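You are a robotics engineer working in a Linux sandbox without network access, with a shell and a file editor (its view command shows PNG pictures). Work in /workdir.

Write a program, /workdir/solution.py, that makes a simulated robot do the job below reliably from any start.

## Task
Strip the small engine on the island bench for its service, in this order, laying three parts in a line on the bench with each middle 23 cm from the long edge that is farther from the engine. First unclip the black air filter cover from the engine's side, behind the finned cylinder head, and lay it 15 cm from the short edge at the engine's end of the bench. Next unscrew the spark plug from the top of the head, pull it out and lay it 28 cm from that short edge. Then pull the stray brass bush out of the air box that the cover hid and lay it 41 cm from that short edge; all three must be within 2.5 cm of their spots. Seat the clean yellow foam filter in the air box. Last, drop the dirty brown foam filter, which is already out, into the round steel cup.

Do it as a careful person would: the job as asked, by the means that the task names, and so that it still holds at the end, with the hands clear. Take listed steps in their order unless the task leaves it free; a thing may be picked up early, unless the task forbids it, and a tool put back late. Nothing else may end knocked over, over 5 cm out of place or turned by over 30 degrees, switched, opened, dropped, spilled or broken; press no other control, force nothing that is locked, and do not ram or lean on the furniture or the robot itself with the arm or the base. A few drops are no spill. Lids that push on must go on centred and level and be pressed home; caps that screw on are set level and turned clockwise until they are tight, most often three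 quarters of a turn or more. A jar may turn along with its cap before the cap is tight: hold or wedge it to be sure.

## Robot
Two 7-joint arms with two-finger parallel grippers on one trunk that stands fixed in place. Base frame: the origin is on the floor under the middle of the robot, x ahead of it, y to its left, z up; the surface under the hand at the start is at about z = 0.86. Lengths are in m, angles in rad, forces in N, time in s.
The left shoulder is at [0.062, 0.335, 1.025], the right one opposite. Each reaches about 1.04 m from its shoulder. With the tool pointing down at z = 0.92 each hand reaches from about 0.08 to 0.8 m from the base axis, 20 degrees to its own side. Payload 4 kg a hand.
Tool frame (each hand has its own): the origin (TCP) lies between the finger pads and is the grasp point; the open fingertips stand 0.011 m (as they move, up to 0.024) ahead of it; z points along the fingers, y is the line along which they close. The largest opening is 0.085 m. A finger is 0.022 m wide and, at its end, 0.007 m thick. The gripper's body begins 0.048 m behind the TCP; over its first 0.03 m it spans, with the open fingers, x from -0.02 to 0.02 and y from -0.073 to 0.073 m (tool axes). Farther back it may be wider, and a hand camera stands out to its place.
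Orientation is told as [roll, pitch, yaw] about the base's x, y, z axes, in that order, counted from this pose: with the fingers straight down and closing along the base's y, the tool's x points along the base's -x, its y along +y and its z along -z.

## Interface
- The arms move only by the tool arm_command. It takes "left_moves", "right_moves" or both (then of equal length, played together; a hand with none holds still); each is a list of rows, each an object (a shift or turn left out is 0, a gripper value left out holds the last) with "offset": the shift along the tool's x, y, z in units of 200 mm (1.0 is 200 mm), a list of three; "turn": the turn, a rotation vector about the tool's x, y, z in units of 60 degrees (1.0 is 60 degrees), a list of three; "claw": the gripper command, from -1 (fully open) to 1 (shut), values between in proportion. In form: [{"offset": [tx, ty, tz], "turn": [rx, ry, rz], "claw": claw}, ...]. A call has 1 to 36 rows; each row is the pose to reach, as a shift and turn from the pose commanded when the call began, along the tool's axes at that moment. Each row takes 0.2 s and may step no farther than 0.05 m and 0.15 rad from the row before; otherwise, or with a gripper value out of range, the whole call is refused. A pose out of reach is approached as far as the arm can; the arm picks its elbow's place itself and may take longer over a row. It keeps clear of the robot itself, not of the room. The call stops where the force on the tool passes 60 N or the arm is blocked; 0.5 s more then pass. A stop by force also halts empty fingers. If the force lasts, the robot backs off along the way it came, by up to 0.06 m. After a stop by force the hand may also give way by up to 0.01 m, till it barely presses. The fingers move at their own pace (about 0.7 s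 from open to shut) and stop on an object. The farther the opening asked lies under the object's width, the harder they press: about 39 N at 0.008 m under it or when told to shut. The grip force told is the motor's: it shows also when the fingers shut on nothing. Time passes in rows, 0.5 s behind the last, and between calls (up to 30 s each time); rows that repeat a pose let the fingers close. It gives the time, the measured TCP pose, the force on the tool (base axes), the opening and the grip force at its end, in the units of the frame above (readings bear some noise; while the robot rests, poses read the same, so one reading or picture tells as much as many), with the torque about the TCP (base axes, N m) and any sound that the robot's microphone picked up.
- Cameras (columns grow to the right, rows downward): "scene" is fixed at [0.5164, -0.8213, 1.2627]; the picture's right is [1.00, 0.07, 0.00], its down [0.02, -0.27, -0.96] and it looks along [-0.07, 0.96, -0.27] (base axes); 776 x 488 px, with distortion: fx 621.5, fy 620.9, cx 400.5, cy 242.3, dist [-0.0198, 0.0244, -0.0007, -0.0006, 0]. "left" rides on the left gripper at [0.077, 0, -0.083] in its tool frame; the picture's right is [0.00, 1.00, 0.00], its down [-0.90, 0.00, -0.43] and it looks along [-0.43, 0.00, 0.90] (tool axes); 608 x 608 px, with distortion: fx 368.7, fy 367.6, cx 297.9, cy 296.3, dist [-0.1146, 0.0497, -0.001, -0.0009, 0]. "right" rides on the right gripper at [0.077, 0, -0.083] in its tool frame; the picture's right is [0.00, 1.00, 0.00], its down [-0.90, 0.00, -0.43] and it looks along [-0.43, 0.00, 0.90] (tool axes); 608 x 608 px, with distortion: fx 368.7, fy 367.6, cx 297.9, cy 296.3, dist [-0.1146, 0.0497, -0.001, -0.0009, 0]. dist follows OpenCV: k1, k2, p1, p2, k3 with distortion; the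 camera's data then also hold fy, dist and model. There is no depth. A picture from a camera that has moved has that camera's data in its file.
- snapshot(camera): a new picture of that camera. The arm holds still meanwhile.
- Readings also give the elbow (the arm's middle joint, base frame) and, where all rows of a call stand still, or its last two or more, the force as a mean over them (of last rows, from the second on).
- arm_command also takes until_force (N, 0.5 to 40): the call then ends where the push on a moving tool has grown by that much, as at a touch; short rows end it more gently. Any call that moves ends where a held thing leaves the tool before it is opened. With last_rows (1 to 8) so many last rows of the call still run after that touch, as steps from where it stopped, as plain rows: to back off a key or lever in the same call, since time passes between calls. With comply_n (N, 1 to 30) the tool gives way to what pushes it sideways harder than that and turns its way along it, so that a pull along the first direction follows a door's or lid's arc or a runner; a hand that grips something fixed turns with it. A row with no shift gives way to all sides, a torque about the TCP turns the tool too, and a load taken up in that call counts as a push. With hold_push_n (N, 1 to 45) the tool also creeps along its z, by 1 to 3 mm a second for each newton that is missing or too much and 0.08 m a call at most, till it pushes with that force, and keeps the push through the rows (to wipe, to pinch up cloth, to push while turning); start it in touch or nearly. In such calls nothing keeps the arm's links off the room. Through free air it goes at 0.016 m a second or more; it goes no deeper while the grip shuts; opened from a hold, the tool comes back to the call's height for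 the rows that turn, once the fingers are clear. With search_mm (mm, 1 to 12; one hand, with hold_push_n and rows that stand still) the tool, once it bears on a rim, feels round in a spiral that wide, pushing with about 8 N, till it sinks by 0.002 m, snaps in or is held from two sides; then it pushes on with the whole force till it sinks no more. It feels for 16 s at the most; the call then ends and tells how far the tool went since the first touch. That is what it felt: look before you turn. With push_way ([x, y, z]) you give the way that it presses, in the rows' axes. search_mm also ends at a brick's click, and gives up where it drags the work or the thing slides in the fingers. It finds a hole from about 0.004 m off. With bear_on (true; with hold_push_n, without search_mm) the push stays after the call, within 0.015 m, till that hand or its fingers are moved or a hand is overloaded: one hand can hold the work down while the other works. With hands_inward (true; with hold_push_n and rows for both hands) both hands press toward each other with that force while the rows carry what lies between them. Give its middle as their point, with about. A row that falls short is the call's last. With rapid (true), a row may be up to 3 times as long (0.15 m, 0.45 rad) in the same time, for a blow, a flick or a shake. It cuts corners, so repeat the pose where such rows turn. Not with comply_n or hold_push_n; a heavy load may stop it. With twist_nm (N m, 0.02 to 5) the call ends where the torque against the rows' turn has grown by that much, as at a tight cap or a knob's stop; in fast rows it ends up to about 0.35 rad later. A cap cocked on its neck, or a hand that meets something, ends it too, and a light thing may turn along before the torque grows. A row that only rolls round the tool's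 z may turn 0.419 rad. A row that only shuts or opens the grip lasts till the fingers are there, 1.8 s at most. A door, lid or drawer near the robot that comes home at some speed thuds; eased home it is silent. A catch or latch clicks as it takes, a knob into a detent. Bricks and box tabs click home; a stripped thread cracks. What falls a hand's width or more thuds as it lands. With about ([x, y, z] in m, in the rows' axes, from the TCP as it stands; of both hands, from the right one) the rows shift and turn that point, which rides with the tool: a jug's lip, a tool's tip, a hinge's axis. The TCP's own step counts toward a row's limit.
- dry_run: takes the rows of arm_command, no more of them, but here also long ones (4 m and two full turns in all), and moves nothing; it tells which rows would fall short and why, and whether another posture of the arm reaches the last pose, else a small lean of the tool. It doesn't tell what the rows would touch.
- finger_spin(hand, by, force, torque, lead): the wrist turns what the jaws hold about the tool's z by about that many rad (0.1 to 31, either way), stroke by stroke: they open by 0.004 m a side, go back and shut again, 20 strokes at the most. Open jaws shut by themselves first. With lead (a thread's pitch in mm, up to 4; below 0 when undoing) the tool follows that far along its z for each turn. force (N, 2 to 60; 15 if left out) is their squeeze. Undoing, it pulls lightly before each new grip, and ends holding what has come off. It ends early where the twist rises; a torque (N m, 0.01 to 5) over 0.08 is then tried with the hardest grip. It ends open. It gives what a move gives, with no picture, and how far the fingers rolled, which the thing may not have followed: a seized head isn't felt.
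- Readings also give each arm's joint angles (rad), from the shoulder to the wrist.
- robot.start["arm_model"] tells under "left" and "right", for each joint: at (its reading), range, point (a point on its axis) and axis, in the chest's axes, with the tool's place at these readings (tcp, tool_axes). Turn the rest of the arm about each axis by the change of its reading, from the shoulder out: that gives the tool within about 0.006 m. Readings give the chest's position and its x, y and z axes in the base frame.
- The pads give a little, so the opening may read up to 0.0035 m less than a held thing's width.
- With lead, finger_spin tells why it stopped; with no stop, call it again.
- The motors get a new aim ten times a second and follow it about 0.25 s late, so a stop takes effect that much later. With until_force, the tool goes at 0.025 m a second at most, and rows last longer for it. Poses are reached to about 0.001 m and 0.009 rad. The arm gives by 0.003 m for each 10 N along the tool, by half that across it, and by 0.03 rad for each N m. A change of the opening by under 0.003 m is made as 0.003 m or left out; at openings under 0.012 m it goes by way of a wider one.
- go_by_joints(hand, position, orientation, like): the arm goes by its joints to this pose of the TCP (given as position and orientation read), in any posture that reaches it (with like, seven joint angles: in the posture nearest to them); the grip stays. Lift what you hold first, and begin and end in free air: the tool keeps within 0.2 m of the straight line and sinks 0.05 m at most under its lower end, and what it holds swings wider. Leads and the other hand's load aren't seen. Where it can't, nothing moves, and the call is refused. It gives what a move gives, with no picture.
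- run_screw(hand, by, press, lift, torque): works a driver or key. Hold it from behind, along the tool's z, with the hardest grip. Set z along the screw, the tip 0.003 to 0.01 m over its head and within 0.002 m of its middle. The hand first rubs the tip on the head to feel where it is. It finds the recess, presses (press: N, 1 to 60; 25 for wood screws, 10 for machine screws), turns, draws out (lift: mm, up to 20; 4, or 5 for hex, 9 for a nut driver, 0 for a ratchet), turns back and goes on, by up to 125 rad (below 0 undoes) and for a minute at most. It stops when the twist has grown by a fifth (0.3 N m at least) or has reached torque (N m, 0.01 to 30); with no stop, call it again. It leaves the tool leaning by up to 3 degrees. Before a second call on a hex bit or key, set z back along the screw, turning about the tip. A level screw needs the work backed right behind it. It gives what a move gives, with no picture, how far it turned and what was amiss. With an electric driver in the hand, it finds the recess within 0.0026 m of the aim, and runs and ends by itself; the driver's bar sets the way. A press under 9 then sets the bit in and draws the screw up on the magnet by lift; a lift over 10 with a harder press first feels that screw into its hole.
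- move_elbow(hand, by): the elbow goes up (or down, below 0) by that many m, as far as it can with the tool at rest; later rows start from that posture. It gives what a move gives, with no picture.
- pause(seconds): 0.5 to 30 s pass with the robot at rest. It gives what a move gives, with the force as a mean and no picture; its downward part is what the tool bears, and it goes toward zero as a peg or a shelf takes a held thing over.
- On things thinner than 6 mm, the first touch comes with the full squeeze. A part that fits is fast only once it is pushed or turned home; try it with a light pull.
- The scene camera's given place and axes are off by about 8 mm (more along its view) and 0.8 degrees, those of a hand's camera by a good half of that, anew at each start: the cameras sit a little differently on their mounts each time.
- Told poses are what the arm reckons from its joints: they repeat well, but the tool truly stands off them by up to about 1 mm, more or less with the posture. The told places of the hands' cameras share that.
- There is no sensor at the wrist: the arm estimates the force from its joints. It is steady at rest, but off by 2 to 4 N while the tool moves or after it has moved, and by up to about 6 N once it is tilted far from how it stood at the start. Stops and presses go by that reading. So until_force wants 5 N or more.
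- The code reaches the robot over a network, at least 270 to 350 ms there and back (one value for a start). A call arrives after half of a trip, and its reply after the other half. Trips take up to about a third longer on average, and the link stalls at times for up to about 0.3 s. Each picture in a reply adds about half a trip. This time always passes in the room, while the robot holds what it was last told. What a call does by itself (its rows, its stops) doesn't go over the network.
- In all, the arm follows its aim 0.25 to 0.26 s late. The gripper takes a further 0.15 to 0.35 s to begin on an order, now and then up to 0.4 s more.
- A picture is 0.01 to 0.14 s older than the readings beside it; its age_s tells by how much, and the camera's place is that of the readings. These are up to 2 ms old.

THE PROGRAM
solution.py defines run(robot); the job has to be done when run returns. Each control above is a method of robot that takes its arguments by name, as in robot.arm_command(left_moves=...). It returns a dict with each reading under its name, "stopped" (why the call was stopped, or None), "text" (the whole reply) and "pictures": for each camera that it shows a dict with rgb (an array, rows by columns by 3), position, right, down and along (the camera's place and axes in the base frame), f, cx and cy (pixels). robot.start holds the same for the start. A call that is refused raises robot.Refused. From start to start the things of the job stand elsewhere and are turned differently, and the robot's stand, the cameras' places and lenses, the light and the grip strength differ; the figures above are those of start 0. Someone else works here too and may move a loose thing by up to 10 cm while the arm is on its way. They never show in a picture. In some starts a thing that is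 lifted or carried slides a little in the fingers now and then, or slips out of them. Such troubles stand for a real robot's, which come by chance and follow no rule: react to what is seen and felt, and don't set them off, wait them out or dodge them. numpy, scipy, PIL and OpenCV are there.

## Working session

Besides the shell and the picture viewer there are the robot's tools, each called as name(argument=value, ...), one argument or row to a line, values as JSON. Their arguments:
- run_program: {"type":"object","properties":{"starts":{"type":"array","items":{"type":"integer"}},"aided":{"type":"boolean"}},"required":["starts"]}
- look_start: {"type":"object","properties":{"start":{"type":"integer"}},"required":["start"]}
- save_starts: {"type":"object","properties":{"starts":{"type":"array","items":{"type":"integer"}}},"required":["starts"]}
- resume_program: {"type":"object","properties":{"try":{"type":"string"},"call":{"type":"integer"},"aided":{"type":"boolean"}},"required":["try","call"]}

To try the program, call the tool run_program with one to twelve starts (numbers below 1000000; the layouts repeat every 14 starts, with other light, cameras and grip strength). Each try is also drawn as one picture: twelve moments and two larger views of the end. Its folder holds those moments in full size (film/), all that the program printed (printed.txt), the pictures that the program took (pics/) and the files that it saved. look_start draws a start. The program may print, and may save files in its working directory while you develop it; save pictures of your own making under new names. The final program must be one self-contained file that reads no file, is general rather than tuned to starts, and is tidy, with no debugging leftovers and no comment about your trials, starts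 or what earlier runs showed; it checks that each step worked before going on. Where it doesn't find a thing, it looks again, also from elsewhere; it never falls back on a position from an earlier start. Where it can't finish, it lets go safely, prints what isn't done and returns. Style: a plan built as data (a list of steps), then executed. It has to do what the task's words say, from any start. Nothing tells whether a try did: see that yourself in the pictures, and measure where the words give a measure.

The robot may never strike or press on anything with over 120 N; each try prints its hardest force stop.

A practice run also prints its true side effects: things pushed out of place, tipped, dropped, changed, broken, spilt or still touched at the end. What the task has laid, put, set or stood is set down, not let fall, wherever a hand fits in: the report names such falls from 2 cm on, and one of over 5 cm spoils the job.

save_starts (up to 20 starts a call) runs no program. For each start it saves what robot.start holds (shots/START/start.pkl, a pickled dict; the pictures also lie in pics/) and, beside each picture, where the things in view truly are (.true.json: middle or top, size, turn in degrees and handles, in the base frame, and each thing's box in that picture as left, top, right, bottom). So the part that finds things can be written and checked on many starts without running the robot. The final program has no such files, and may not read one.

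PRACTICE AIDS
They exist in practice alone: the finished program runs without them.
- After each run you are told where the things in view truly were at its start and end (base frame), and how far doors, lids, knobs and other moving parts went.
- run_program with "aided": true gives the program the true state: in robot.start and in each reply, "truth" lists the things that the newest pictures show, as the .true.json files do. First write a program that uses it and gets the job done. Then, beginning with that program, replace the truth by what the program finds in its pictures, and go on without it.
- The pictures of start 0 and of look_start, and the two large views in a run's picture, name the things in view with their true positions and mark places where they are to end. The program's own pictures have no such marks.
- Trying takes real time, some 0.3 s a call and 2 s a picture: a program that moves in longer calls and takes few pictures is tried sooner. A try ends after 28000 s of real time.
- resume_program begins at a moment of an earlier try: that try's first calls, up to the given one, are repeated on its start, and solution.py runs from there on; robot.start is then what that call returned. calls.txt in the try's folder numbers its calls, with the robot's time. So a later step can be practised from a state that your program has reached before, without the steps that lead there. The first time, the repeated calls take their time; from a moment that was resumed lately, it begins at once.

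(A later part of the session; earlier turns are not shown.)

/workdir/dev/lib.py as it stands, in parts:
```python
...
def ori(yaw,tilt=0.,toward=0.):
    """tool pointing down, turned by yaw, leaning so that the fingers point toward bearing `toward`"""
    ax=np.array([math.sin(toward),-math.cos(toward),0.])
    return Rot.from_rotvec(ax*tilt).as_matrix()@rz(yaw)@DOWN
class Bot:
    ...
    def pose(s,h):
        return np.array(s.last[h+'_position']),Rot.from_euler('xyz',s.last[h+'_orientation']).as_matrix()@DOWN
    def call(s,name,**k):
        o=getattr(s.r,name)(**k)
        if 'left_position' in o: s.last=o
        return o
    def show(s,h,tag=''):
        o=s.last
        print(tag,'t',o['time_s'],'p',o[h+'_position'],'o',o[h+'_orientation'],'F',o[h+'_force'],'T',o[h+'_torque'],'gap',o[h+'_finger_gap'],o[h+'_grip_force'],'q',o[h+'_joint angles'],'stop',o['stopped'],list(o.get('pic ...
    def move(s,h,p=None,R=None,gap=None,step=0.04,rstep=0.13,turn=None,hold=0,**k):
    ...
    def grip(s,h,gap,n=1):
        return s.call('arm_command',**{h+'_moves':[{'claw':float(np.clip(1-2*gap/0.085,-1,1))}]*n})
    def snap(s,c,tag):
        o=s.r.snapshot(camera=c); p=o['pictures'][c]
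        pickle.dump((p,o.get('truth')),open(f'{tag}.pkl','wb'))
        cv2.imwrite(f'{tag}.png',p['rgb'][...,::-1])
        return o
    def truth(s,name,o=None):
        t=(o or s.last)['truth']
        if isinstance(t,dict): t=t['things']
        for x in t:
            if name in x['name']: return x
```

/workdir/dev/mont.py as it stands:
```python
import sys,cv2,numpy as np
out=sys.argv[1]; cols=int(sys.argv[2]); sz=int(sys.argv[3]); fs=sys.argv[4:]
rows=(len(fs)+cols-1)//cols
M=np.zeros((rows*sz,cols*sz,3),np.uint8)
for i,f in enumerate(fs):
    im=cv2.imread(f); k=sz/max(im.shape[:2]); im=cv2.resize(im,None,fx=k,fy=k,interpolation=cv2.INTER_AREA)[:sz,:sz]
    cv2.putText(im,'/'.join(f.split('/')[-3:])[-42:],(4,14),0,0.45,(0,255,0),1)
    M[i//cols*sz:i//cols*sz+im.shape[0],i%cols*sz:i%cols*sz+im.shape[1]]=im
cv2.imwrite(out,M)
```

View /workdir/z.png

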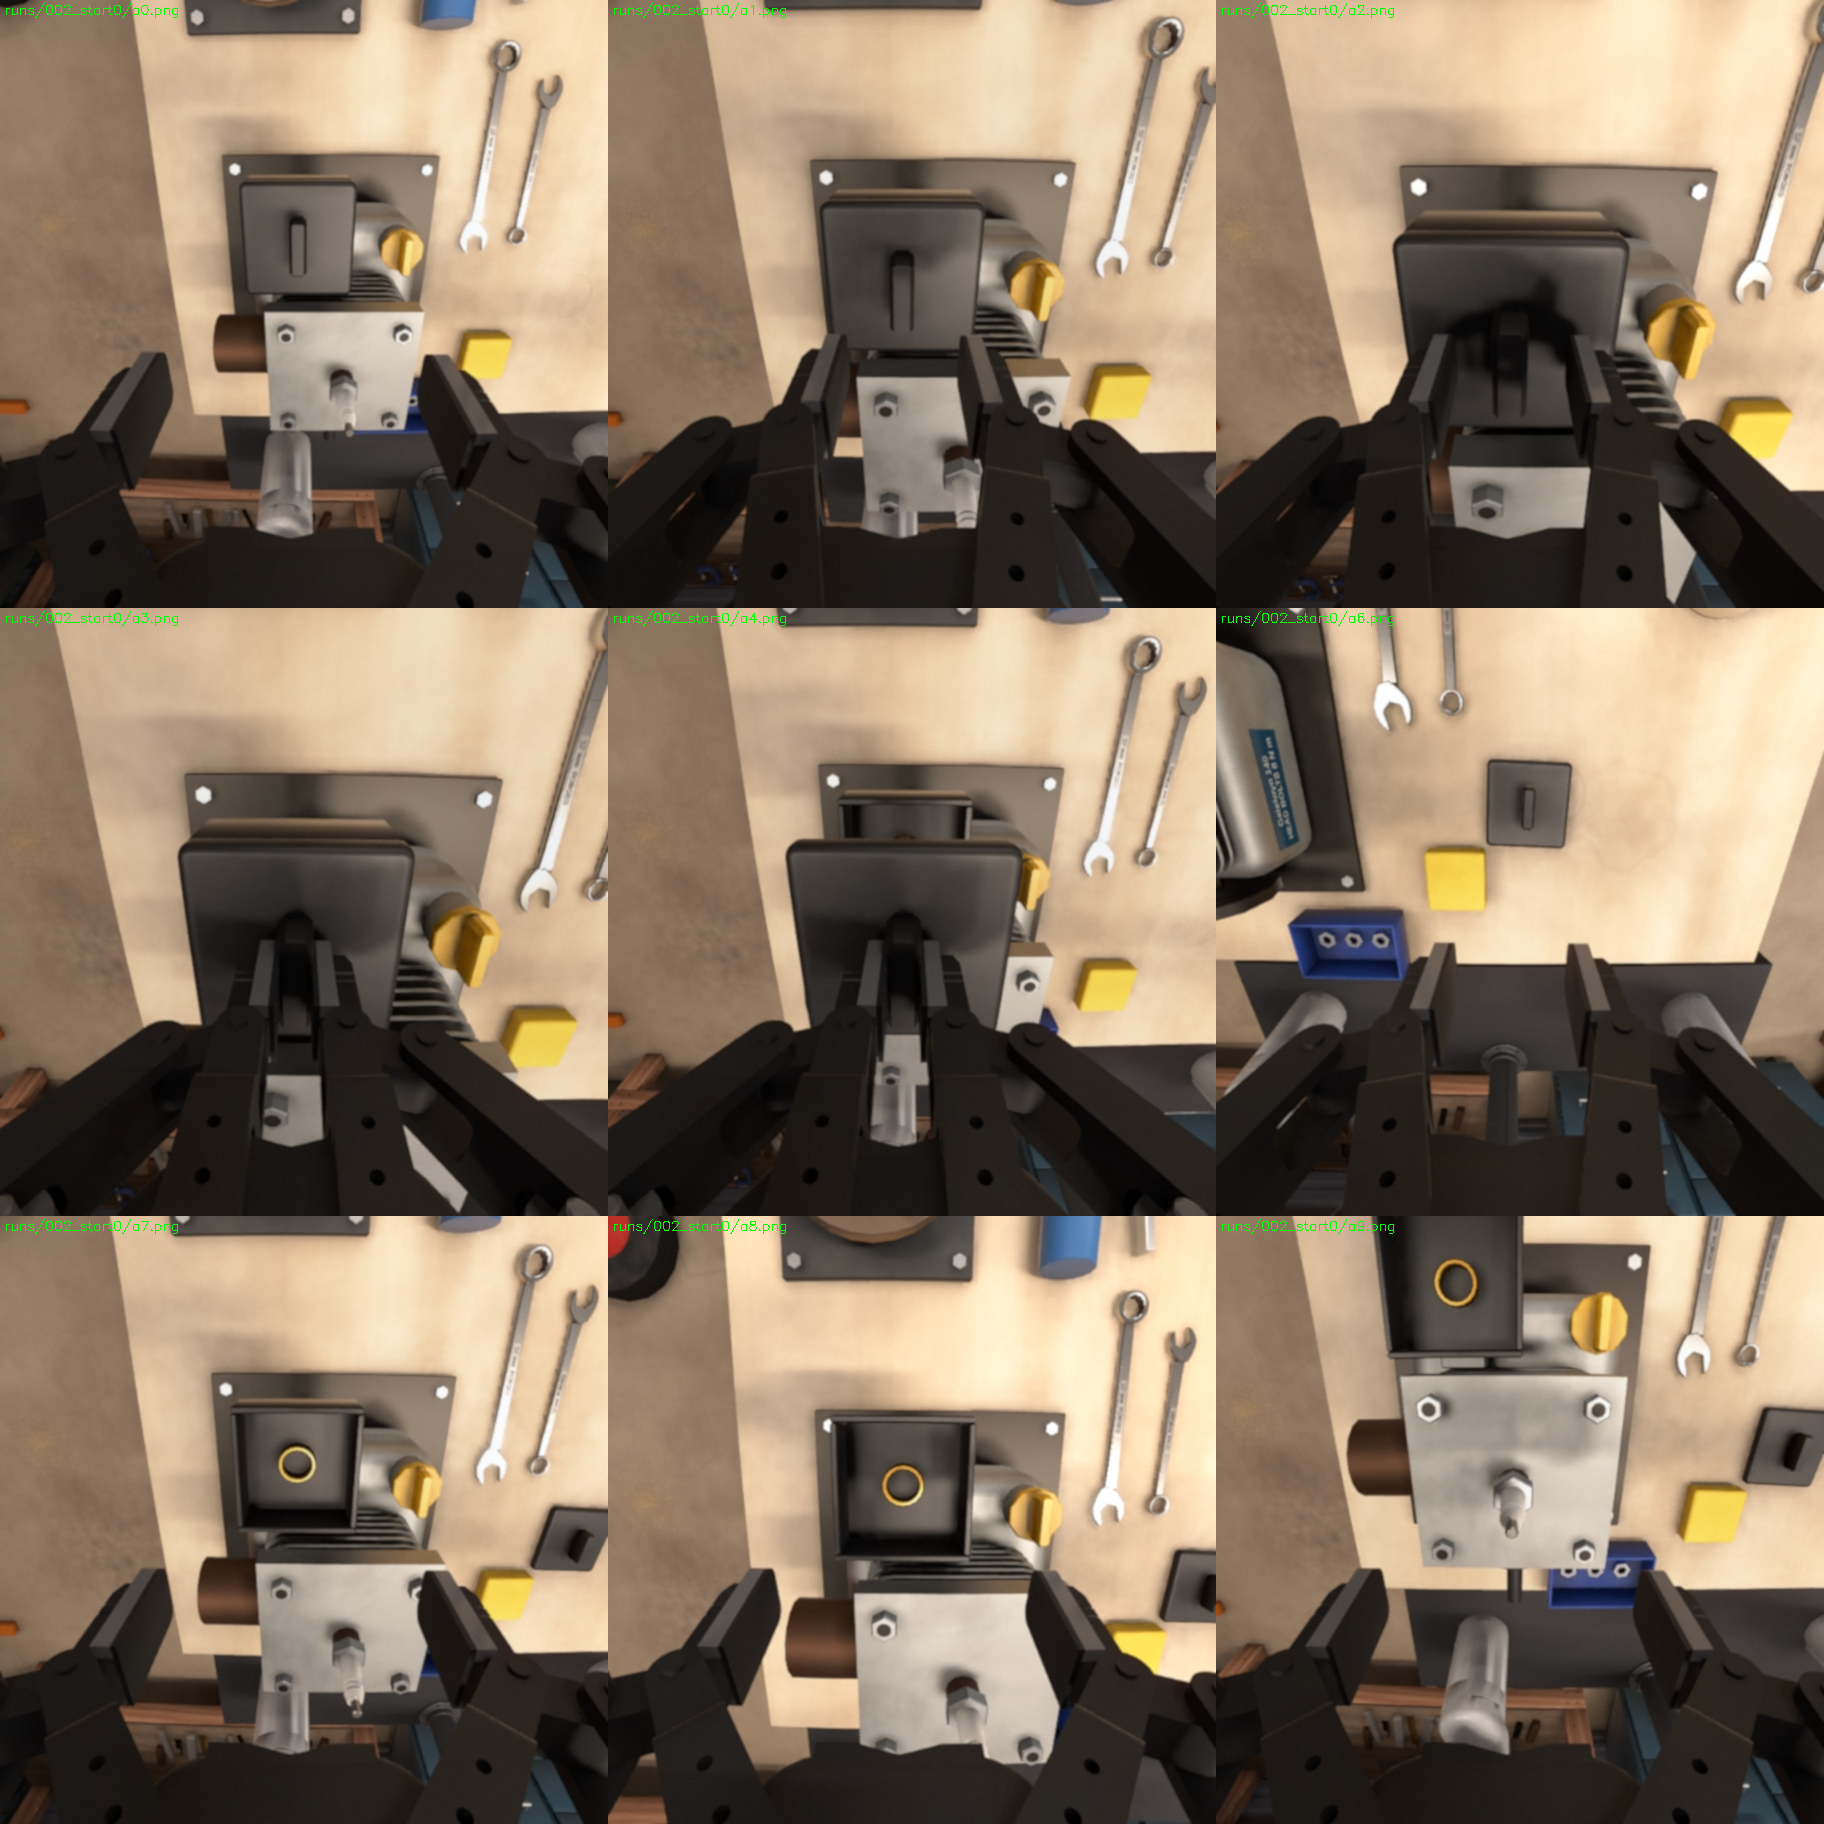

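```bash
cd /workdir; python3 - <<'E'
s=open('dev/lib.py').read()
s=s.replace("'stop',o['stopped'],list(o.get('pictures',{})))","[l for l in o['text'].split('\\n') if not l.startswith(('left_','right_','chest','time','left joints','right joints'))])")
open('dev/lib.py','w').write(s)
E
cat > dev/e2.py <<'E'
def run(robot):
    b=Bot(robot); L='left'
    c=np.array(b.truth('air filter cover')['centre']); pl=np.array(b.truth('spark plug')['centre'])
    b.move('right',[0.35,-0.55,1.2],ori(-0.8)); b.show('right')
    b.move(L,[pl[0],pl[1],1.25],ori(0.8)); b.show(L)
    b.move(L,[c[0],c[1],1.15],ori(math.pi-0.01),gap=0.04); b.show(L)
    b.move(L,[c[0],c[1],1.058],ori(math.pi)); b.show(L)
    b.grip(L,0); b.show(L)
    b.move(L,[c[0],c[1],1.08],step=0.005); b.show(L)
    b.move(L,[c[0],c[1],1.15],ori(math.pi)); b.show(L)
    g=np.array([pl[0]-0.07,pl[1]-0.37,1.15])
    b.move(L,g,ori(math.pi)); b.show(L)
    g[2]=0.91; b.move(L,g); b.show(L)
    g[2]=0.88; b.move(L,g,until_force=6); b.show(L)
    b.grip(L,0.04); b.show(L)
    g[2]=1.15; b.move(L,g)
    b.move(L,[pl[0],pl[1],1.15],ori(math.pi),gap=0.04); b.show(L)
    b.move(L,[pl[0],pl[1],1.075],ori(math.pi)); b.show(L)
    b.snap(L,'a0')
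    for i in range(8):
        o=b.call('finger_spin',hand=L,by=-6.3,lead=-1.25,force=25); b.show(L,'spin'); print(list(o))
        o=b.snap(L,f'b{i}'); print(b.truth('spark',o))
        if b.last['left_grip_force']>5: break
    p,R=b.pose(L)
    b.move(L,p+[0,0,0.03],step=0.005); b.show(L)
    o=b.snap(L,'a1'); print(b.truth('spark',o)); b.snap('scene','a2')
E
cat dev/lib.py dev/e2.py > solution.py
```

```text
(no output)
```

run_program(
  starts=[0],
  aided=true,
)

```text
start 0: the program ran to its end; ended at 138 s after 24 calls; force stops 0; side effects: old plug is still touched; picture: runs/003_start0/film.png
truly, at the start (base frame, m): air filter cover middle [0.58, 0.305, 1.036], turned 0.0 degrees; island bench top top [1.05, 0.07, 0.86], turned 0.0 degrees; sooty spark plug middle [0.47, 0.27, 1.067], turned 0.0 degrees; new foam air filter middle [0.37, 0.05, 0.872]; engine air box top [0.58, 0.305, 0.989], turned 0.0 degrees; dirty foam air filter middle [0.77, -0.2, 0.872]; steel parts cup middle [0.659, -0.194, 0.885], turned -143.0 degrees; front left head bolt middle [0.426, 0.226, 1.051], turned to 150.0 degrees (shut 0.0, open 240.0); back left head bolt middle [0.426, 0.314, 1.051], turned to 240.0 degrees (shut 0.0, open 240.0); front right head bolt middle [0.514, 0.226, 1.051], turned to 150.0 degrees (shut 0.0, open 240.0); back right head bolt middle [0.514, 0.314, 1.051], turned to 240.0 degrees (shut 0.0, open 240.0); engine flywheel middle [0.378, 0.27, 0.937], turned to 0.0 degrees (shut 0.0, open 360.0); oil filler cap middle [0.558, 0.215, 0.991], turned 0.0 degrees; nut bin middle [0.29, 0.17, 0.88], turned -180.0 degrees; hex nut middle [0.29, 0.172, 0.868], turned -160.0 degrees; hex nut middle [0.29, 0.139, 0.868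], turned -140.0 degrees
truly, at the end (base frame, m): air filter cover middle [0.401, -0.1, 0.876], turned 0.0 degrees; island bench top top [1.05, 0.07, 0.86], turned 0.0 degrees; sooty spark plug middle [0.47, 0.27, 1.104], turned -35.0 degrees; bronze bush middle [0.58, 0.305, 0.995], turned -180.0 degrees; new foam air filter middle [0.37, 0.05, 0.872]; engine air box top [0.58, 0.305, 0.989], turned 0.0 degrees; dirty foam air filter middle [0.77, -0.2, 0.872]; steel parts cup middle [0.659, -0.194, 0.885], turned -143.0 degrees; back left head bolt middle [0.426, 0.314, 1.051], turned to 240.0 degrees (shut 0.0, open 240.0); back right head bolt middle [0.514, 0.314, 1.051], turned to 240.0 degrees (shut 0.0, open 240.0); front left head bolt middle [0.426, 0.226, 1.051], turned to 150.0 degrees (shut 0.0, open 240.0); front right head bolt middle [0.514, 0.226, 1.051], turned to 150.0 degrees (shut 0.0, open 240.0); oil filler cap middle [0.558, 0.215, 0.991], turned 0.0 degrees; engine flywheel middle [0.378, 0.27, 0.937], turned to 0.0 degrees (shut 0.0, open 360.0); hex nut middle [0.29, 0.205, 0.868], turned -180.0 degrees; nut bin middle [0.29, 0.17, 0.88], turned -180.0 degrees
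truly, parts that move: front left head bolt turns from 0 (shut) to 240 (open) degrees: 150 at the start, 150 to 150 on the way, 150 at the end; back left head bolt turns from 0 (shut) to 240 (open) degrees: 240 at the start, 240 to 240 on the way, 240 at the end; front right head bolt turns from 0 (shut) to 240 (open) degrees: 150 at the start, 150 to 150 on the way, 150 at the end; back right head bolt turns from 0 (shut) to 240 (open) degrees: 240 at the start, 240 to 240 on the way, 240 at the end; engine flywheel turns from 0 (shut) to 360 (open) degrees: 0 at the start, 0 to 0 on the way, 0 at the end; front left wheel nut turns from 0 (shut) to 240 (open) degrees: 150 at the start, 150 to 150 on the way, 150 at the end; back left wheel nut turns from 0 (shut) to 240 (open) degrees: 240 at the start, 240 to 240 on the way, 240 at the end
rce', 'left_torque', 'left_finger_gap', 'left_grip_force', 'left_joint angles', 'left_elbow', 'right_position', 'right_orientation', 'right_force', 'right_mean force', 'right_torque', 'right_finger_gap', 'right_grip_force', 'right_joint angles', 'right_elbow', 'chest position', 'chest axes', 'fingers rolled', 'strokes', 'truth', 'pictures']
{'name': 'sooty spark plug', 'centre': [0.47, 0.27, 1.068], 'size': [0.024, 0.021, 0.065], 'yaw': 1.0, 'tilt': 0, 'foot_top_z': [1.036, 1.101]}
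spin t 114.7 p [0.4698, 0.2703, 1.0763] o [0.002, -0.004, -2.326] F [-1.2, 2.0, -0.8] T [-0.41, -0.1, -0.07] gap 0.0314 0.1 q [0.693, 0.286, 0.756, 1.491, -0.201, 1.445, -0.747] ['fingers rolled: -3.491', 'strokes: 5', 'stopped: it turns too hard, or the strokes slip, at about 0.71 N m']
['stopped', 'text', 'time_s', 'left_position', 'left_orientation', 'left_force', 'left_mean force', 'left_torque', 'left_finger_gap', 'left_grip_force', 'left_joint angles', 'left_elbow', 'right_position', 'right_orientation', 'right_force', 'right_mean force', 'right_torque', 'right_finger_gap', 'right_grip_force', 'right_joint angles', 'right_elbow', 'chest position', 'chest axes', 'fingers rolled', 'strokes', 'truth', 'pictures']
{'name': 'sooty spark plug', 'centre': [0.47, 0.27, 1.069], 'size': [0.024, 0.021, 0.065], 'yaw': -160.0, 'tilt': 0, 'foot_top_z': [1.036, 1.101]}
spin t 133.6 p [0.4694, 0.2709, 1.0814] o [-0.002, 0.002, 0.464] F [-2.3, 2.3, -0.7] T [-0.31, -0.32, -0.01] gap 0.0208 38.9 q [1.047, 0.635, 1.648, 1.489, -0.639, 1.682, -3.067] ['fingers rolled: -2.81', 'strokes: 3', 'stopped: it has come off its thread and is still held']
['stopped', 'text', 'time_s', 'left_position', 'left_orientation', 'left_force', 'left_torque', 'left_finger_gap', 'left_grip_force', 'left_joint angles', 'left_elbow', 'right_position', 'right_orientation', 'right_force', 'right_torque', 'right_finger_gap', 'right_grip_force', 'right_joint angles', 'right_elbow', 'chest position', 'chest axes', 'fingers rolled', 'strokes', 'truth', 'pictures']
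{'name': 'sooty spark plug', 'centre': [0.47, 0.271, 1.074], 'size': [0.024, 0.021, 0.065], 'yaw': -35.0, 'tilt': 0, 'foot_top_z': [1.041, 1.106]}
 t 136.5 p [0.4695, 0.271, 1.1125] o [-0.002, 0.0, 0.464] F [-0.4, 0.6, -1.0] T [-0.23, 0.01, -0.31] gap 0.0208 38.7 q [1.028, 0.641, 1.702, 1.4, -0.653, 1.787, -3.063] []
{'name': 'sooty spark plug', 'centre': [0.47, 0.271, 1.104], 'size': [0.024, 0.021, 0.065], 'yaw': -35.0, 'tilt': 0, 'foot_top_z': [1.072, 1.137]}
```

```bash
cd /workdir; grep -v "^\['stopped" runs/003_start0/printed.txt | cut -c1-420 ; cat runs/003_start0/calls.txt | cut -c1-200; python3 dev/mont.py z.png 3 608 runs/003_start0/[ab]?.png
```

```text
 t 3.4 p [0.3498, -0.5505, 1.2001] o [0.0, 0.003, -0.799] F [-0.2, 1.2, 0.1] T [-0.32, -0.08, -0.14] gap 0.0851 0.0 q [-0.307, 0.136, 0.429, 1.227, -0.059, 1.794, 3.061] []
 t 5.6 p [0.47, 0.2705, 1.25] o [0.0, 0.005, 0.797] F [-0.4, 0.5, 0.8] T [-0.18, -0.03, -0.04] gap 0.0851 0.0 q [0.225, 0.316, 0.159, 0.813, -0.059, 2.019, 2.244] []
 t 10.1 p [0.5805, 0.3054, 1.1504] o [-0.004, 0.007, 3.133] F [-1.6, 0.3, 1.2] T [-0.15, -0.3, -0.1] gap 0.04 0.1 q [0.298, 0.553, 0.585, 0.824, -0.302, 1.824, 0.141] []
 t 11.5 p [0.5789, 0.3047, 1.0583] o [0.0, -0.002, 3.142] F [-1.5, 0.4, 0.8] T [-0.22, -0.11, -0.25] gap 0.04 0.0 q [0.368, 0.548, 0.602, 1.147, -0.298, 1.532, 0.176] []
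 t 13.2 p [0.579, 0.3054, 1.0581] o [-0.004, -0.002, -3.142] F [-1.1, 2.2, 1.0] T [-0.17, -0.05, -0.23] gap 0.0122 39.3 q [0.37, 0.546, 0.604, 1.148, -0.297, 1.531, 0.175] []
 t 15.0 p [0.5806, 0.304, 1.0799] o [-0.002, -0.002, 3.142] F [-2.1, 1.4, -0.7] T [-0.31, -0.23, -0.04] gap 0.0122 39.4 q [0.356, 0.546, 0.6, 1.075, -0.297, 1.6, 0.166] ['heard: pop']
 t 16.2 p [0.5796, 0.3053, 1.1503] o [0.0, -0.002, 3.142] F [-2.4, 0.8, 0.0] T [-0.3, -0.35, -0.06] gap 0.0122 39.2 q [0.297, 0.559, 0.59, 0.815, -0.309, 1.836, 0.136] []
 t 19.5 p [0.4, -0.1005, 1.1502] o [-0.002, 0.0, 3.142] F [-1.6, 0.6, -1.3] T [-0.33, -0.26, -0.07] gap 0.0122 38.8 q [1.073, 0.648, 0.52, 0.639, -0.323, 1.906, -0.754] []
 t 21.8 p [0.4003, -0.1005, 0.9108] o [0.002, 0.0, 3.142] F [0.0, 3.1, 0.7] T [-0.63, -0.06, -0.04] gap 0.0122 38.4 q [1.178, 0.709, 0.513, 1.344, -0.354, 1.178, -0.635] []
 t 23.6 p [0.4004, -0.0998, 0.8976] o [0.0, -0.001, 3.142] F [-1.0, 1.4, 1.0] T [-0.29, -0.08, -0.06] gap 0.0122 39.0 q [1.175, 0.723, 0.503, 1.363, -0.358, 1.147, -0.63] ["stopped in row 1 (left hand): the force on the tool changed by as much as was asked; the commanded pose now lies on the row's line, as far along as the tool got"]
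 t 25.4 p [0.4004, -0.0999, 0.8976] o [0.0, -0.001, 3.14] F [-0.8, 1.2, 0.4] T [-0.34, -0.08, -0.06] gap 0.0397 0.1 q [1.175, 0.723, 0.503, 1.363, -0.358, 1.148, -0.63] []
 t 31.4 p [0.471, 0.269, 1.1487] o [0.0, -0.001, 3.142] F [-1.0, 0.4, -1.2] T [-0.2, -0.12, -0.07] gap 0.0397 0.1 q [0.611, 0.267, 0.663, 1.264, -0.164, 1.667, 0.019] []
 t 32.6 p [0.4694, 0.27, 1.0743] o [0.0, -0.004, 3.14] F [-0.7, -0.3, 1.1] T [-0.18, -0.12, -0.15] gap 0.0397 0.0 q [0.644, 0.278, 0.677, 1.494, -0.175, 1.435, 0.042] []
spin t 64.0 p [0.4694, 0.2703, 1.0757] o [0.002, -0.001, 0.017] F [-0.7, 0.9, 1.3] T [-0.24, -0.17, -0.11] gap 0.0314 0.1 q [0.969, 0.401, 1.229, 1.504, -0.379, 1.497, -2.897] ['fingers rolled: -6.301', 'strokes: 3']
{'name': 'sooty spark plug', 'centre': [0.47, 0.27, 1.068], 'size': [0.024, 0.021, 0.065], 'yaw': 1.0, 'tilt': 0, 'foot_top_z': [1.036, 1.101]}
spin t 114.7 p [0.4698, 0.2703, 1.0763] o [0.002, -0.004, -2.326] F [-1.2, 2.0, -0.8] T [-0.41, -0.1, -0.07] gap 0.0314 0.1 q [0.693, 0.286, 0.756, 1.491, -0.201, 1.445, -0.747] ['fingers rolled: -3.491', 'strokes: 5', 'stopped: it turns too hard, or the strokes slip, at about 0.71 N m']
{'name': 'sooty spark plug', 'centre': [0.47, 0.27, 1.069], 'size': [0.024, 0.021, 0.065], 'yaw': -160.0, 'tilt': 0, 'foot_top_z': [1.036, 1.101]}
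spin t 133.6 p [0.4694, 0.2709, 1.0814] o [-0.002, 0.002, 0.464] F [-2.3, 2.3, -0.7] T [-0.31, -0.32, -0.01] gap 0.0208 38.9 q [1.047, 0.635, 1.648, 1.489, -0.639, 1.682, -3.067] ['fingers rolled: -2.81', 'strokes: 3', 'stopped: it has come off its thread and is still held']
{'name': 'sooty spark plug', 'centre': [0.47, 0.271, 1.074], 'size': [0.024, 0.021, 0.065], 'yaw': -35.0, 'tilt': 0, 'foot_top_z': [1.041, 1.106]}
 t 136.5 p [0.4695, 0.271, 1.1125] o [-0.002, 0.0, 0.464] F [-0.4, 0.6, -1.0] T [-0.23, 0.01, -0.31] gap 0.0208 38.7 q [1.028, 0.641, 1.702, 1.4, -0.653, 1.787, -3.063] []
{'name': 'sooty spark plug', 'centre': [0.47, 0.271, 1.104], 'size': [0.024, 0.021, 0.065], 'yaw': -35.0, 'tilt': 0, 'foot_top_z': [1.072, 1.137]}
1 3.4 s arm_command
2 5.6 s arm_command
3 10.1 s arm_command
4 11.5 s arm_command
5 13.2 s arm_command
6 15.0 s arm_command
7 16.2 s arm_command
8 19.5 s arm_command
9 21.8 s arm_command
10 23.6 s arm_command
11 25.4 s arm_command
12 27.8 s arm_command
13 31.4 s arm_command
14 32.6 s arm_command
15 33.0 s snapshot
16 64.0 s finger_spin
17 64.3 s snapshot
18 114.7 s finger_spin
19 115.1 s snapshot
20 133.6 s finger_spin
21 134.0 s snapshot
22 136.5 s arm_command
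23 136.9 s snapshot
24 137.4 s snapshot
```

View /workdir/z.png

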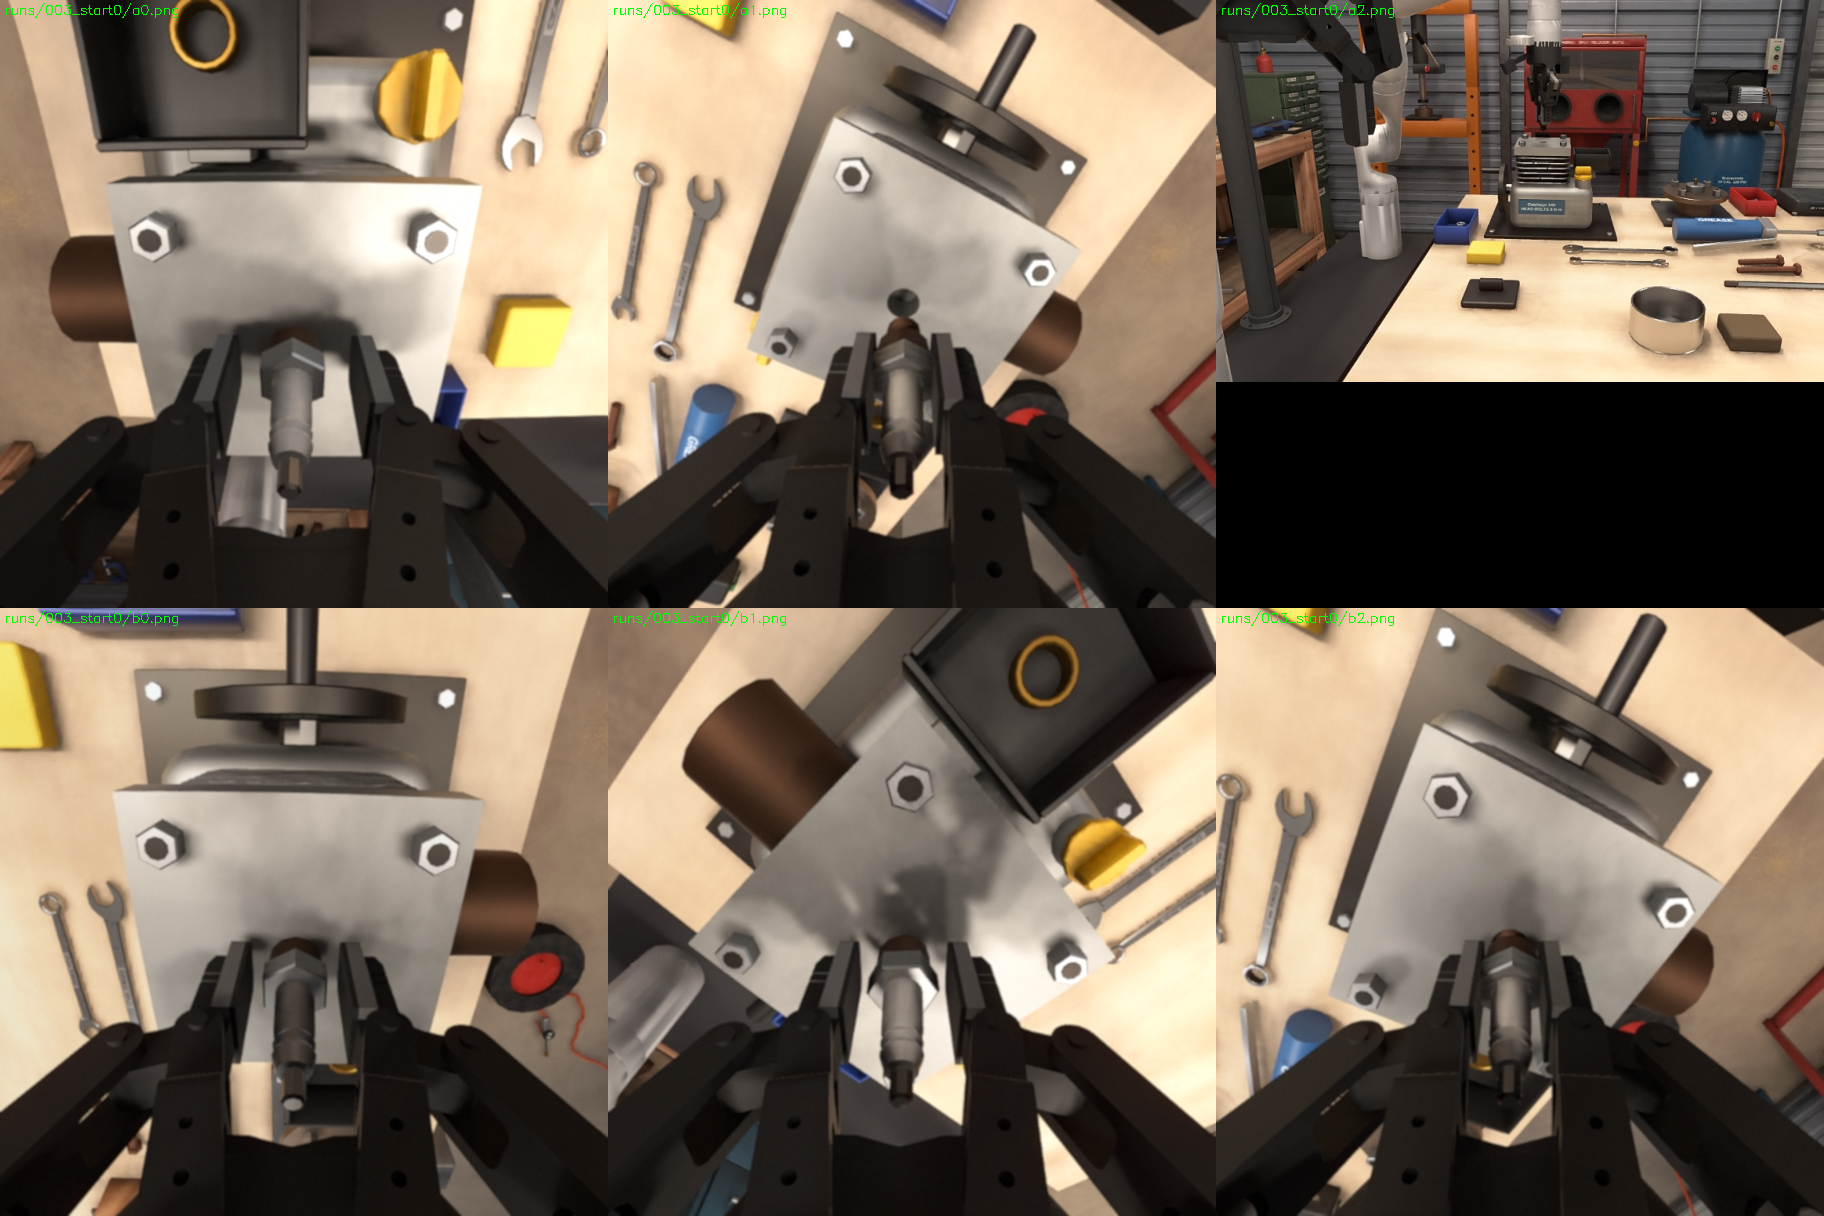

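```bash
cd /workdir; cat > dev/lib.py <<'E'
import math, json, pickle
import numpy as np, cv2
from scipy.spatial.transform import Rotation as Rot
DOWN=np.diag([-1.,1.,-1.]); PI=math.pi
SH={'left':np.array([0.062,0.335,1.025]),'right':np.array([0.062,-0.335,1.025])}
def rz(a): return Rot.from_rotvec([0,0,a]).as_matrix()
def ori(b,tilt=0.,spin=0.):
    return np.array([math.sin(b)*tilt,-math.cos(b)*tilt,b+PI+spin])
def mat(o): return Rot.from_rotvec([o[0],o[1],0]).as_matrix()@rz(o[2])@DOWN
def bearing(h,p): return math.atan2(p[1]-SH[h][1],p[0]-SH[h][0])
class Bot:
    def __init__(s,robot):
        s.r=robot; s.last=robot.start
    def pose(s,h):
        p=np.array(s.last[h+'_position']); R=Rot.from_euler('xyz',s.last[h+'_orientation']).as_matrix()@DOWN
        ax=np.cross([0,0,-1.],R[:,2]); n=np.linalg.norm(ax)
        v=ax/max(n,1e-9)*math.atan2(n,-R[2,2])
        M=Rot.from_rotvec(-v).as_matrix()@R@DOWN
        yaw=math.atan2(M[1,0],M[0,0])
        g=PI+bearing(h,p)+s.last[h+'_joint angles'][6]*(-1 if h=='left' else 1)
        yaw+=2*PI*round((g-yaw)/(2*PI))
        return p,np.array([v[0],v[1],yaw])
    def call(s,name,**k):
        o=getattr(s.r,name)(**k)
        if 'left_position' in o: s.last=o
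        return o
    def show(s,h,tag=''):
        o=s.last
        print(tag,'t',o['time_s'],'p',o[h+'_position'],'o',o[h+'_orientation'],'F',o[h+'_force'],'T',o[h+'_torque'],'gap',o[h+'_finger_gap'],o[h+'_grip_force'],'q',o[h+'_joint angles'],'el',o[h+'_elbow'],[l[:150] for l in o['text'].split('\n') if not l.startswith(('left_','right_','chest','time','left joints','right joints'))])
    def move(s,h,p=None,o=None,gap=None,step=0.04,rstep=0.13,hold=0,tag='',**k):
        p0,o0=s.pose(h); R0=mat(o0)
        p=p0 if p is None else np.array(p,float); o=o0 if o is None else o
        n=max(1,math.ceil(np.linalg.norm(p-p0)/step),math.ceil(np.linalg.norm(o-o0)/rstep))
        if n+hold>36 or np.linalg.norm(o-o0)>2.9:
            s.move(h,(p0+p)/2,(o0+o)/2,gap,step,rstep,**k)
            if s.last['stopped']: return s.last
            return s.move(h,p,o,gap,step,rstep,hold=hold,tag=tag,**k)
        rows=[]
        for i in list(range(1,n+1))+[n]*hold:
            r={'offset':list(R0.T@(p-p0)*i/n/0.2),'turn':list(Rot.from_matrix(R0.T@mat(o0+(o-o0)*i/n)).as_rotvec()/(PI/3))}
            if gap is not None: r['claw']=float(np.clip(1-2*gap/0.085,-1,1))
            rows.append(r)
        s.call('arm_command',**{h+'_moves':rows},**k); s.show(h,tag); return s.last
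    def grip(s,h,gap,n=1):
        s.call('arm_command',**{h+'_moves':[{'claw':float(np.clip(1-2*gap/0.085,-1,1))}]*n}); s.show(h,'grip')
    def snap(s,c,tag,what=None):
        o=s.r.snapshot(camera=c); p=o['pictures'][c]
        pickle.dump((p,o.get('truth')),open(f'{tag}.pkl','wb'))
        cv2.imwrite(f'{tag}.png',p['rgb'][...,::-1])
        if what: print(tag,s.truth(what,o))
        return o
    def truth(s,name,o=None):
        for x in (o or s.last)['truth']:
            if name in x['name']: return x
E
cat > dev/e3.py <<'E'
def run(robot):
    b=Bot(robot); L='left'; Rr='right'
    pl=np.array([0.47,0.27,0]); box=pl+[0.11,0.035,0]; Z=np.array([0,0,1.])
    g=pl+[0.06,-0.37,0]; be=bearing(L,g)
    b.move(L,pl+Z*1.14,ori(0))
    b.move(L,g+Z*1.10,ori(be))
    b.move(L,g+Z*0.96,ori(be,1.13)); b.snap(L,'a0','spark'); b.snap('scene','a1')
    b.move(L,g+Z*0.895)
    b.move(L,g+Z*0.875,until_force=5,step=0.005); b.snap(L,'a2','spark'); b.snap('scene','a3')
    b.grip(L,0.026); b.snap(L,'a4','spark')
    b.grip(L,0.04); b.snap(L,'a5','spark')
    b.move(L,g+Z*0.96)
    b.move(L,g+Z*1.10,ori(be,0.2)); b.snap(L,'a6','spark')
    b.move(L,box+Z*1.12,ori(0,0.2),gap=0.038)
    b.move(L,box+Z*1.03); b.snap(L,'b0','bush')
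    b.move(L,box+Z*1.005,until_force=5,step=0.005)
    p,_=b.pose(L); b.move(L,p+Z*0.003)
    b.grip(L,0); b.snap(L,'b1','bush')
    b.move(L,p+Z*0.02,step=0.003)
    b.move(L,box+Z*1.12); b.snap(L,'b2','bush')
    g=pl+[0.19,-0.37,0]; be=bearing(L,g)
    b.move(L,g+[-0.08,0.15,1.10],ori(be,0.2))
    b.move(L,g+Z*0.92,ori(be,0.2))
    b.move(L,g+Z*0.875,until_force=5,step=0.005); b.snap(L,'b3','bush')
    b.grip(L,0.036)
    b.move(L,g+Z*0.94); b.snap(L,'b4','bush')
    f=np.array([0.37,0.05,0])
    b.move(L,f+Z*1.0,ori(0),gap=0.085); b.snap(L,'c0','new foam')
    b.move(L,f+Z*0.95,ori(-PI/2))
    b.move(L,f+Z*0.888); b.snap(L,'c1','new foam')
    for gp in (0.064,0.060,0.056,0.052,0.048):
        b.grip(L,gp); b.snap(L,'c2','new foam')
    b.move(L,f+Z*1.12); b.snap(L,'c3','new foam')
    b.move(L,box+Z*1.12); b.snap(L,'c4','new foam')
    b.move(L,box+Z*1.06); b.snap(L,'c5','new foam')
    b.move(L,box+Z*1.012,until_force=5,step=0.005); b.snap(L,'c6','new foam')
    b.grip(L,0.056);  b.grip(L,0.060); b.snap(L,'c7','new foam')
    b.move(L,box+Z*1.06,step=0.005); b.snap(L,'c8','new foam')
E
cat dev/lib.py dev/e3.py > solution.py
```

```text
(no output)
```

resume_program(
  try="003_start0",
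  call=22,
  aided=true,
)

```text
start 0: the program ran to its end; ended at 228 s after 62 calls; force stops 0; side effects: new filter is still touched; picture: runs/004_start0/film.png
truly, at the start (base frame, m): air filter cover middle [0.58, 0.305, 1.036], turned 0.0 degrees; island bench top top [1.05, 0.07, 0.86], turned 0.0 degrees; sooty spark plug middle [0.47, 0.27, 1.067], turned 0.0 degrees; new foam air filter middle [0.37, 0.05, 0.872]; engine air box top [0.58, 0.305, 0.989], turned 0.0 degrees; dirty foam air filter middle [0.77, -0.2, 0.872]; steel parts cup middle [0.659, -0.194, 0.885], turned -143.0 degrees; front left head bolt middle [0.426, 0.226, 1.051], turned to 150.0 degrees (shut 0.0, open 240.0); back left head bolt middle [0.426, 0.314, 1.051], turned to 240.0 degrees (shut 0.0, open 240.0); front right head bolt middle [0.514, 0.226, 1.051], turned to 150.0 degrees (shut 0.0, open 240.0); back right head bolt middle [0.514, 0.314, 1.051], turned to 240.0 degrees (shut 0.0, open 240.0); engine flywheel middle [0.378, 0.27, 0.937], turned to 0.0 degrees (shut 0.0, open 360.0); oil filler cap middle [0.558, 0.215, 0.991], turned 0.0 degrees; nut bin middle [0.29, 0.17, 0.88], turned -180.0 degrees; hex nut middle [0.29, 0.172, 0.868], turned -160.0 degrees; hex nut middle [0.29, 0.139, 0.868], turned -140.0 degrees
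truly, at the end (base frame, m): air filter cover middle [0.401, -0.1, 0.876], turned 0.0 degrees; sooty spark plug middle [0.527, -0.103, 0.87], turned 48.0 degrees; new foam air filter middle [0.578, 0.306, 1.042]; engine air box top [0.58, 0.305, 0.989], turned 0.0 degrees; dirty foam air filter middle [0.77, -0.2, 0.872]; steel parts cup middle [0.659, -0.194, 0.885], turned -143.0 degrees; back right head bolt middle [0.514, 0.314, 1.051], turned to 240.0 degrees (shut 0.0, open 240.0); front right head bolt middle [0.514, 0.226, 1.051], turned to 150.0 degrees (shut 0.0, open 240.0); oil filler cap middle [0.558, 0.215, 0.991], turned 0.0 degrees; back left head bolt middle [0.426, 0.314, 1.051], turned to 240.0 degrees (shut 0.0, open 240.0); front left head bolt middle [0.426, 0.226, 1.051], turned to 150.0 degrees (shut 0.0, open 240.0); engine flywheel middle [0.378, 0.27, 0.937], turned to 0.0 degrees (shut 0.0, open 360.0); front left wheel nut middle [0.791, 0.291, 0.93], turned to 150.0 degrees (shut 0.0, open 240.0); back left wheel nut middle [0.791, 0.369, 0.93], turned to 240.0 degrees (shut 0.0, open 240.0); combination wrench middle [0.629, 0.095, 0.865], turned 180.0 degrees; front right wheel nut middle [0.869, 0.291, 0.93], turned to 240.0 degrees (shut 0.0, open 240.0)
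truly, parts that move: front left head bolt turns from 0 (shut) to 240 (open) degrees: 150 at the start, 150 to 150 on the way, 150 at the end; back left head bolt turns from 0 (shut) to 240 (open) degrees: 240 at the start, 240 to 240 on the way, 240 at the end; front right head bolt turns from 0 (shut) to 240 (open) degrees: 150 at the start, 150 to 150 on the way, 150 at the end; back right head bolt turns from 0 (shut) to 240 (open) degrees: 240 at the start, 240 to 240 on the way, 240 at the end; engine flywheel turns from 0 (shut) to 360 (open) degrees: 0 at the start, 0 to 0 on the way, 0 at the end; front left wheel nut turns from 0 (shut) to 240 (open) degrees: 150 at the start, 150 to 150 on the way, 150 at the end; back left wheel nut turns from 0 (shut) to 240 (open) degrees: 240 at the start, 240 to 240 on the way, 240 at the end; grease gun lever turns from 0 (shut) to 14 (open) degrees: -0 at the start, -0 to -0 on the way, -0 at the end
 [0.14, 0.2651, 1.433] []
c3 {'name': 'new foam air filter', 'centre': [0.37, 0.051, 1.095], 'corners': [[0.338, 0.023, 1.088], [0.402, 0.024, 1.088], [0.402, 0.078, 1.088], [0.338, 0.078, 1.088]], 'top_z': 1.109}
 t 215.7 p [0.5816, 0.3055, 1.1202] o [0.002, -0.002, 1.571] F [-0.4, 1.8, 0.3] T [-0.42, -0.14, -0.08] gap 0.0483 2.6 q [0.136, 0.524, 0.19, 0.922, -0.094, 1.707, 1.587] el [0.27, 0.307, 1.3891] []
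c4 {'name': 'new foam air filter', 'centre': [0.582, 0.305, 1.097], 'corners': [[0.549, 0.278, 1.09], [0.614, 0.278, 1.089], [0.614, 0.332, 1.089], [0.549, 0.333, 1.09]], 'top_z': 1.11}
 t 217.5 p [0.5796, 0.3044, 1.0593] o [0.002, -0.003, 1.571] F [-1.4, 0.7, 0.5] T [-0.24, -0.2, -0.09] gap 0.0483 2.6 q [0.166, 0.515, 0.215, 1.133, -0.101, 1.506, 1.599] el [0.2669, 0.3009, 1.3899] []
c5 {'name': 'new foam air filter', 'centre': [0.58, 0.305, 1.036], 'corners': [[0.548, 0.277, 1.029], [0.612, 0.277, 1.029], [0.612, 0.332, 1.029], [0.547, 0.332, 1.029]], 'top_z': 1.05}
 t 221.0 p [0.5799, 0.3044, 1.0233] o [0.002, -0.003, 1.571] F [0.4, 1.0, 2.4] T [-0.29, 0.09, -0.08] gap 0.0483 3.2 q [0.164, 0.527, 0.202, 1.227, -0.099, 1.4, 1.599] el [0.2712, 0.3011, 1.388] ["stopped in row 10 (left hand): the force on the tool changed by as much as was asked; the commanded pose now lies on the row's line, as far along as t"]
c6 {'name': 'new foam air filter', 'centre': [0.58, 0.304, 1.002], 'corners': [[0.548, 0.277, 0.994], [0.612, 0.277, 0.993], [0.612, 0.332, 0.994], [0.548, 0.332, 0.994]], 'top_z': 1.015}
grip t 223.0 p [0.581, 0.3047, 1.0234] o [0.005, -0.003, 1.573] F [4.1, 0.7, 1.0] T [-0.29, 0.29, -0.08] gap 0.055 0.1 q [0.162, 0.532, 0.202, 1.218, -0.099, 1.405, 1.599] el [0.2731, 0.301, 1.3868] []
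grip t 224.5 p [0.5819, 0.3043, 1.0229] o [0.009, -0.004, 1.573] F [7.1, 0.7, 0.5] T [-0.25, 0.28, -0.1] gap 0.0582 0.1 q [0.161, 0.538, 0.202, 1.211, -0.101, 1.412, 1.6] el [0.275, 0.301, 1.385] []
c7 {'name': 'new foam air filter', 'centre': [0.579, 0.304, 1.004], 'corners': [[0.548, 0.277, 0.994], [0.611, 0.278, 1.0], [0.612, 0.331, 1.0], [0.547, 0.331, 0.994]], 'top_z': 1.019}
 t 227.5 p [0.5773, 0.3062, 1.0607] o [0.0, -0.002, 1.573] F [-0.9, 0.9, 0.1] T [-0.14, -0.17, -0.2] gap 0.0605 1.2 q [0.155, 0.508, 0.199, 1.14, -0.094, 1.504, 1.595] el [0.2639, 0.3038, 1.3919] []
c8 {'name': 'new foam air filter', 'centre': [0.578, 0.306, 1.042], 'corners': [[0.546, 0.277, 1.044], [0.609, 0.276, 1.044], [0.609, 0.335, 1.044], [0.546, 0.335, 1.044]], 'top_z': 1.055}
```

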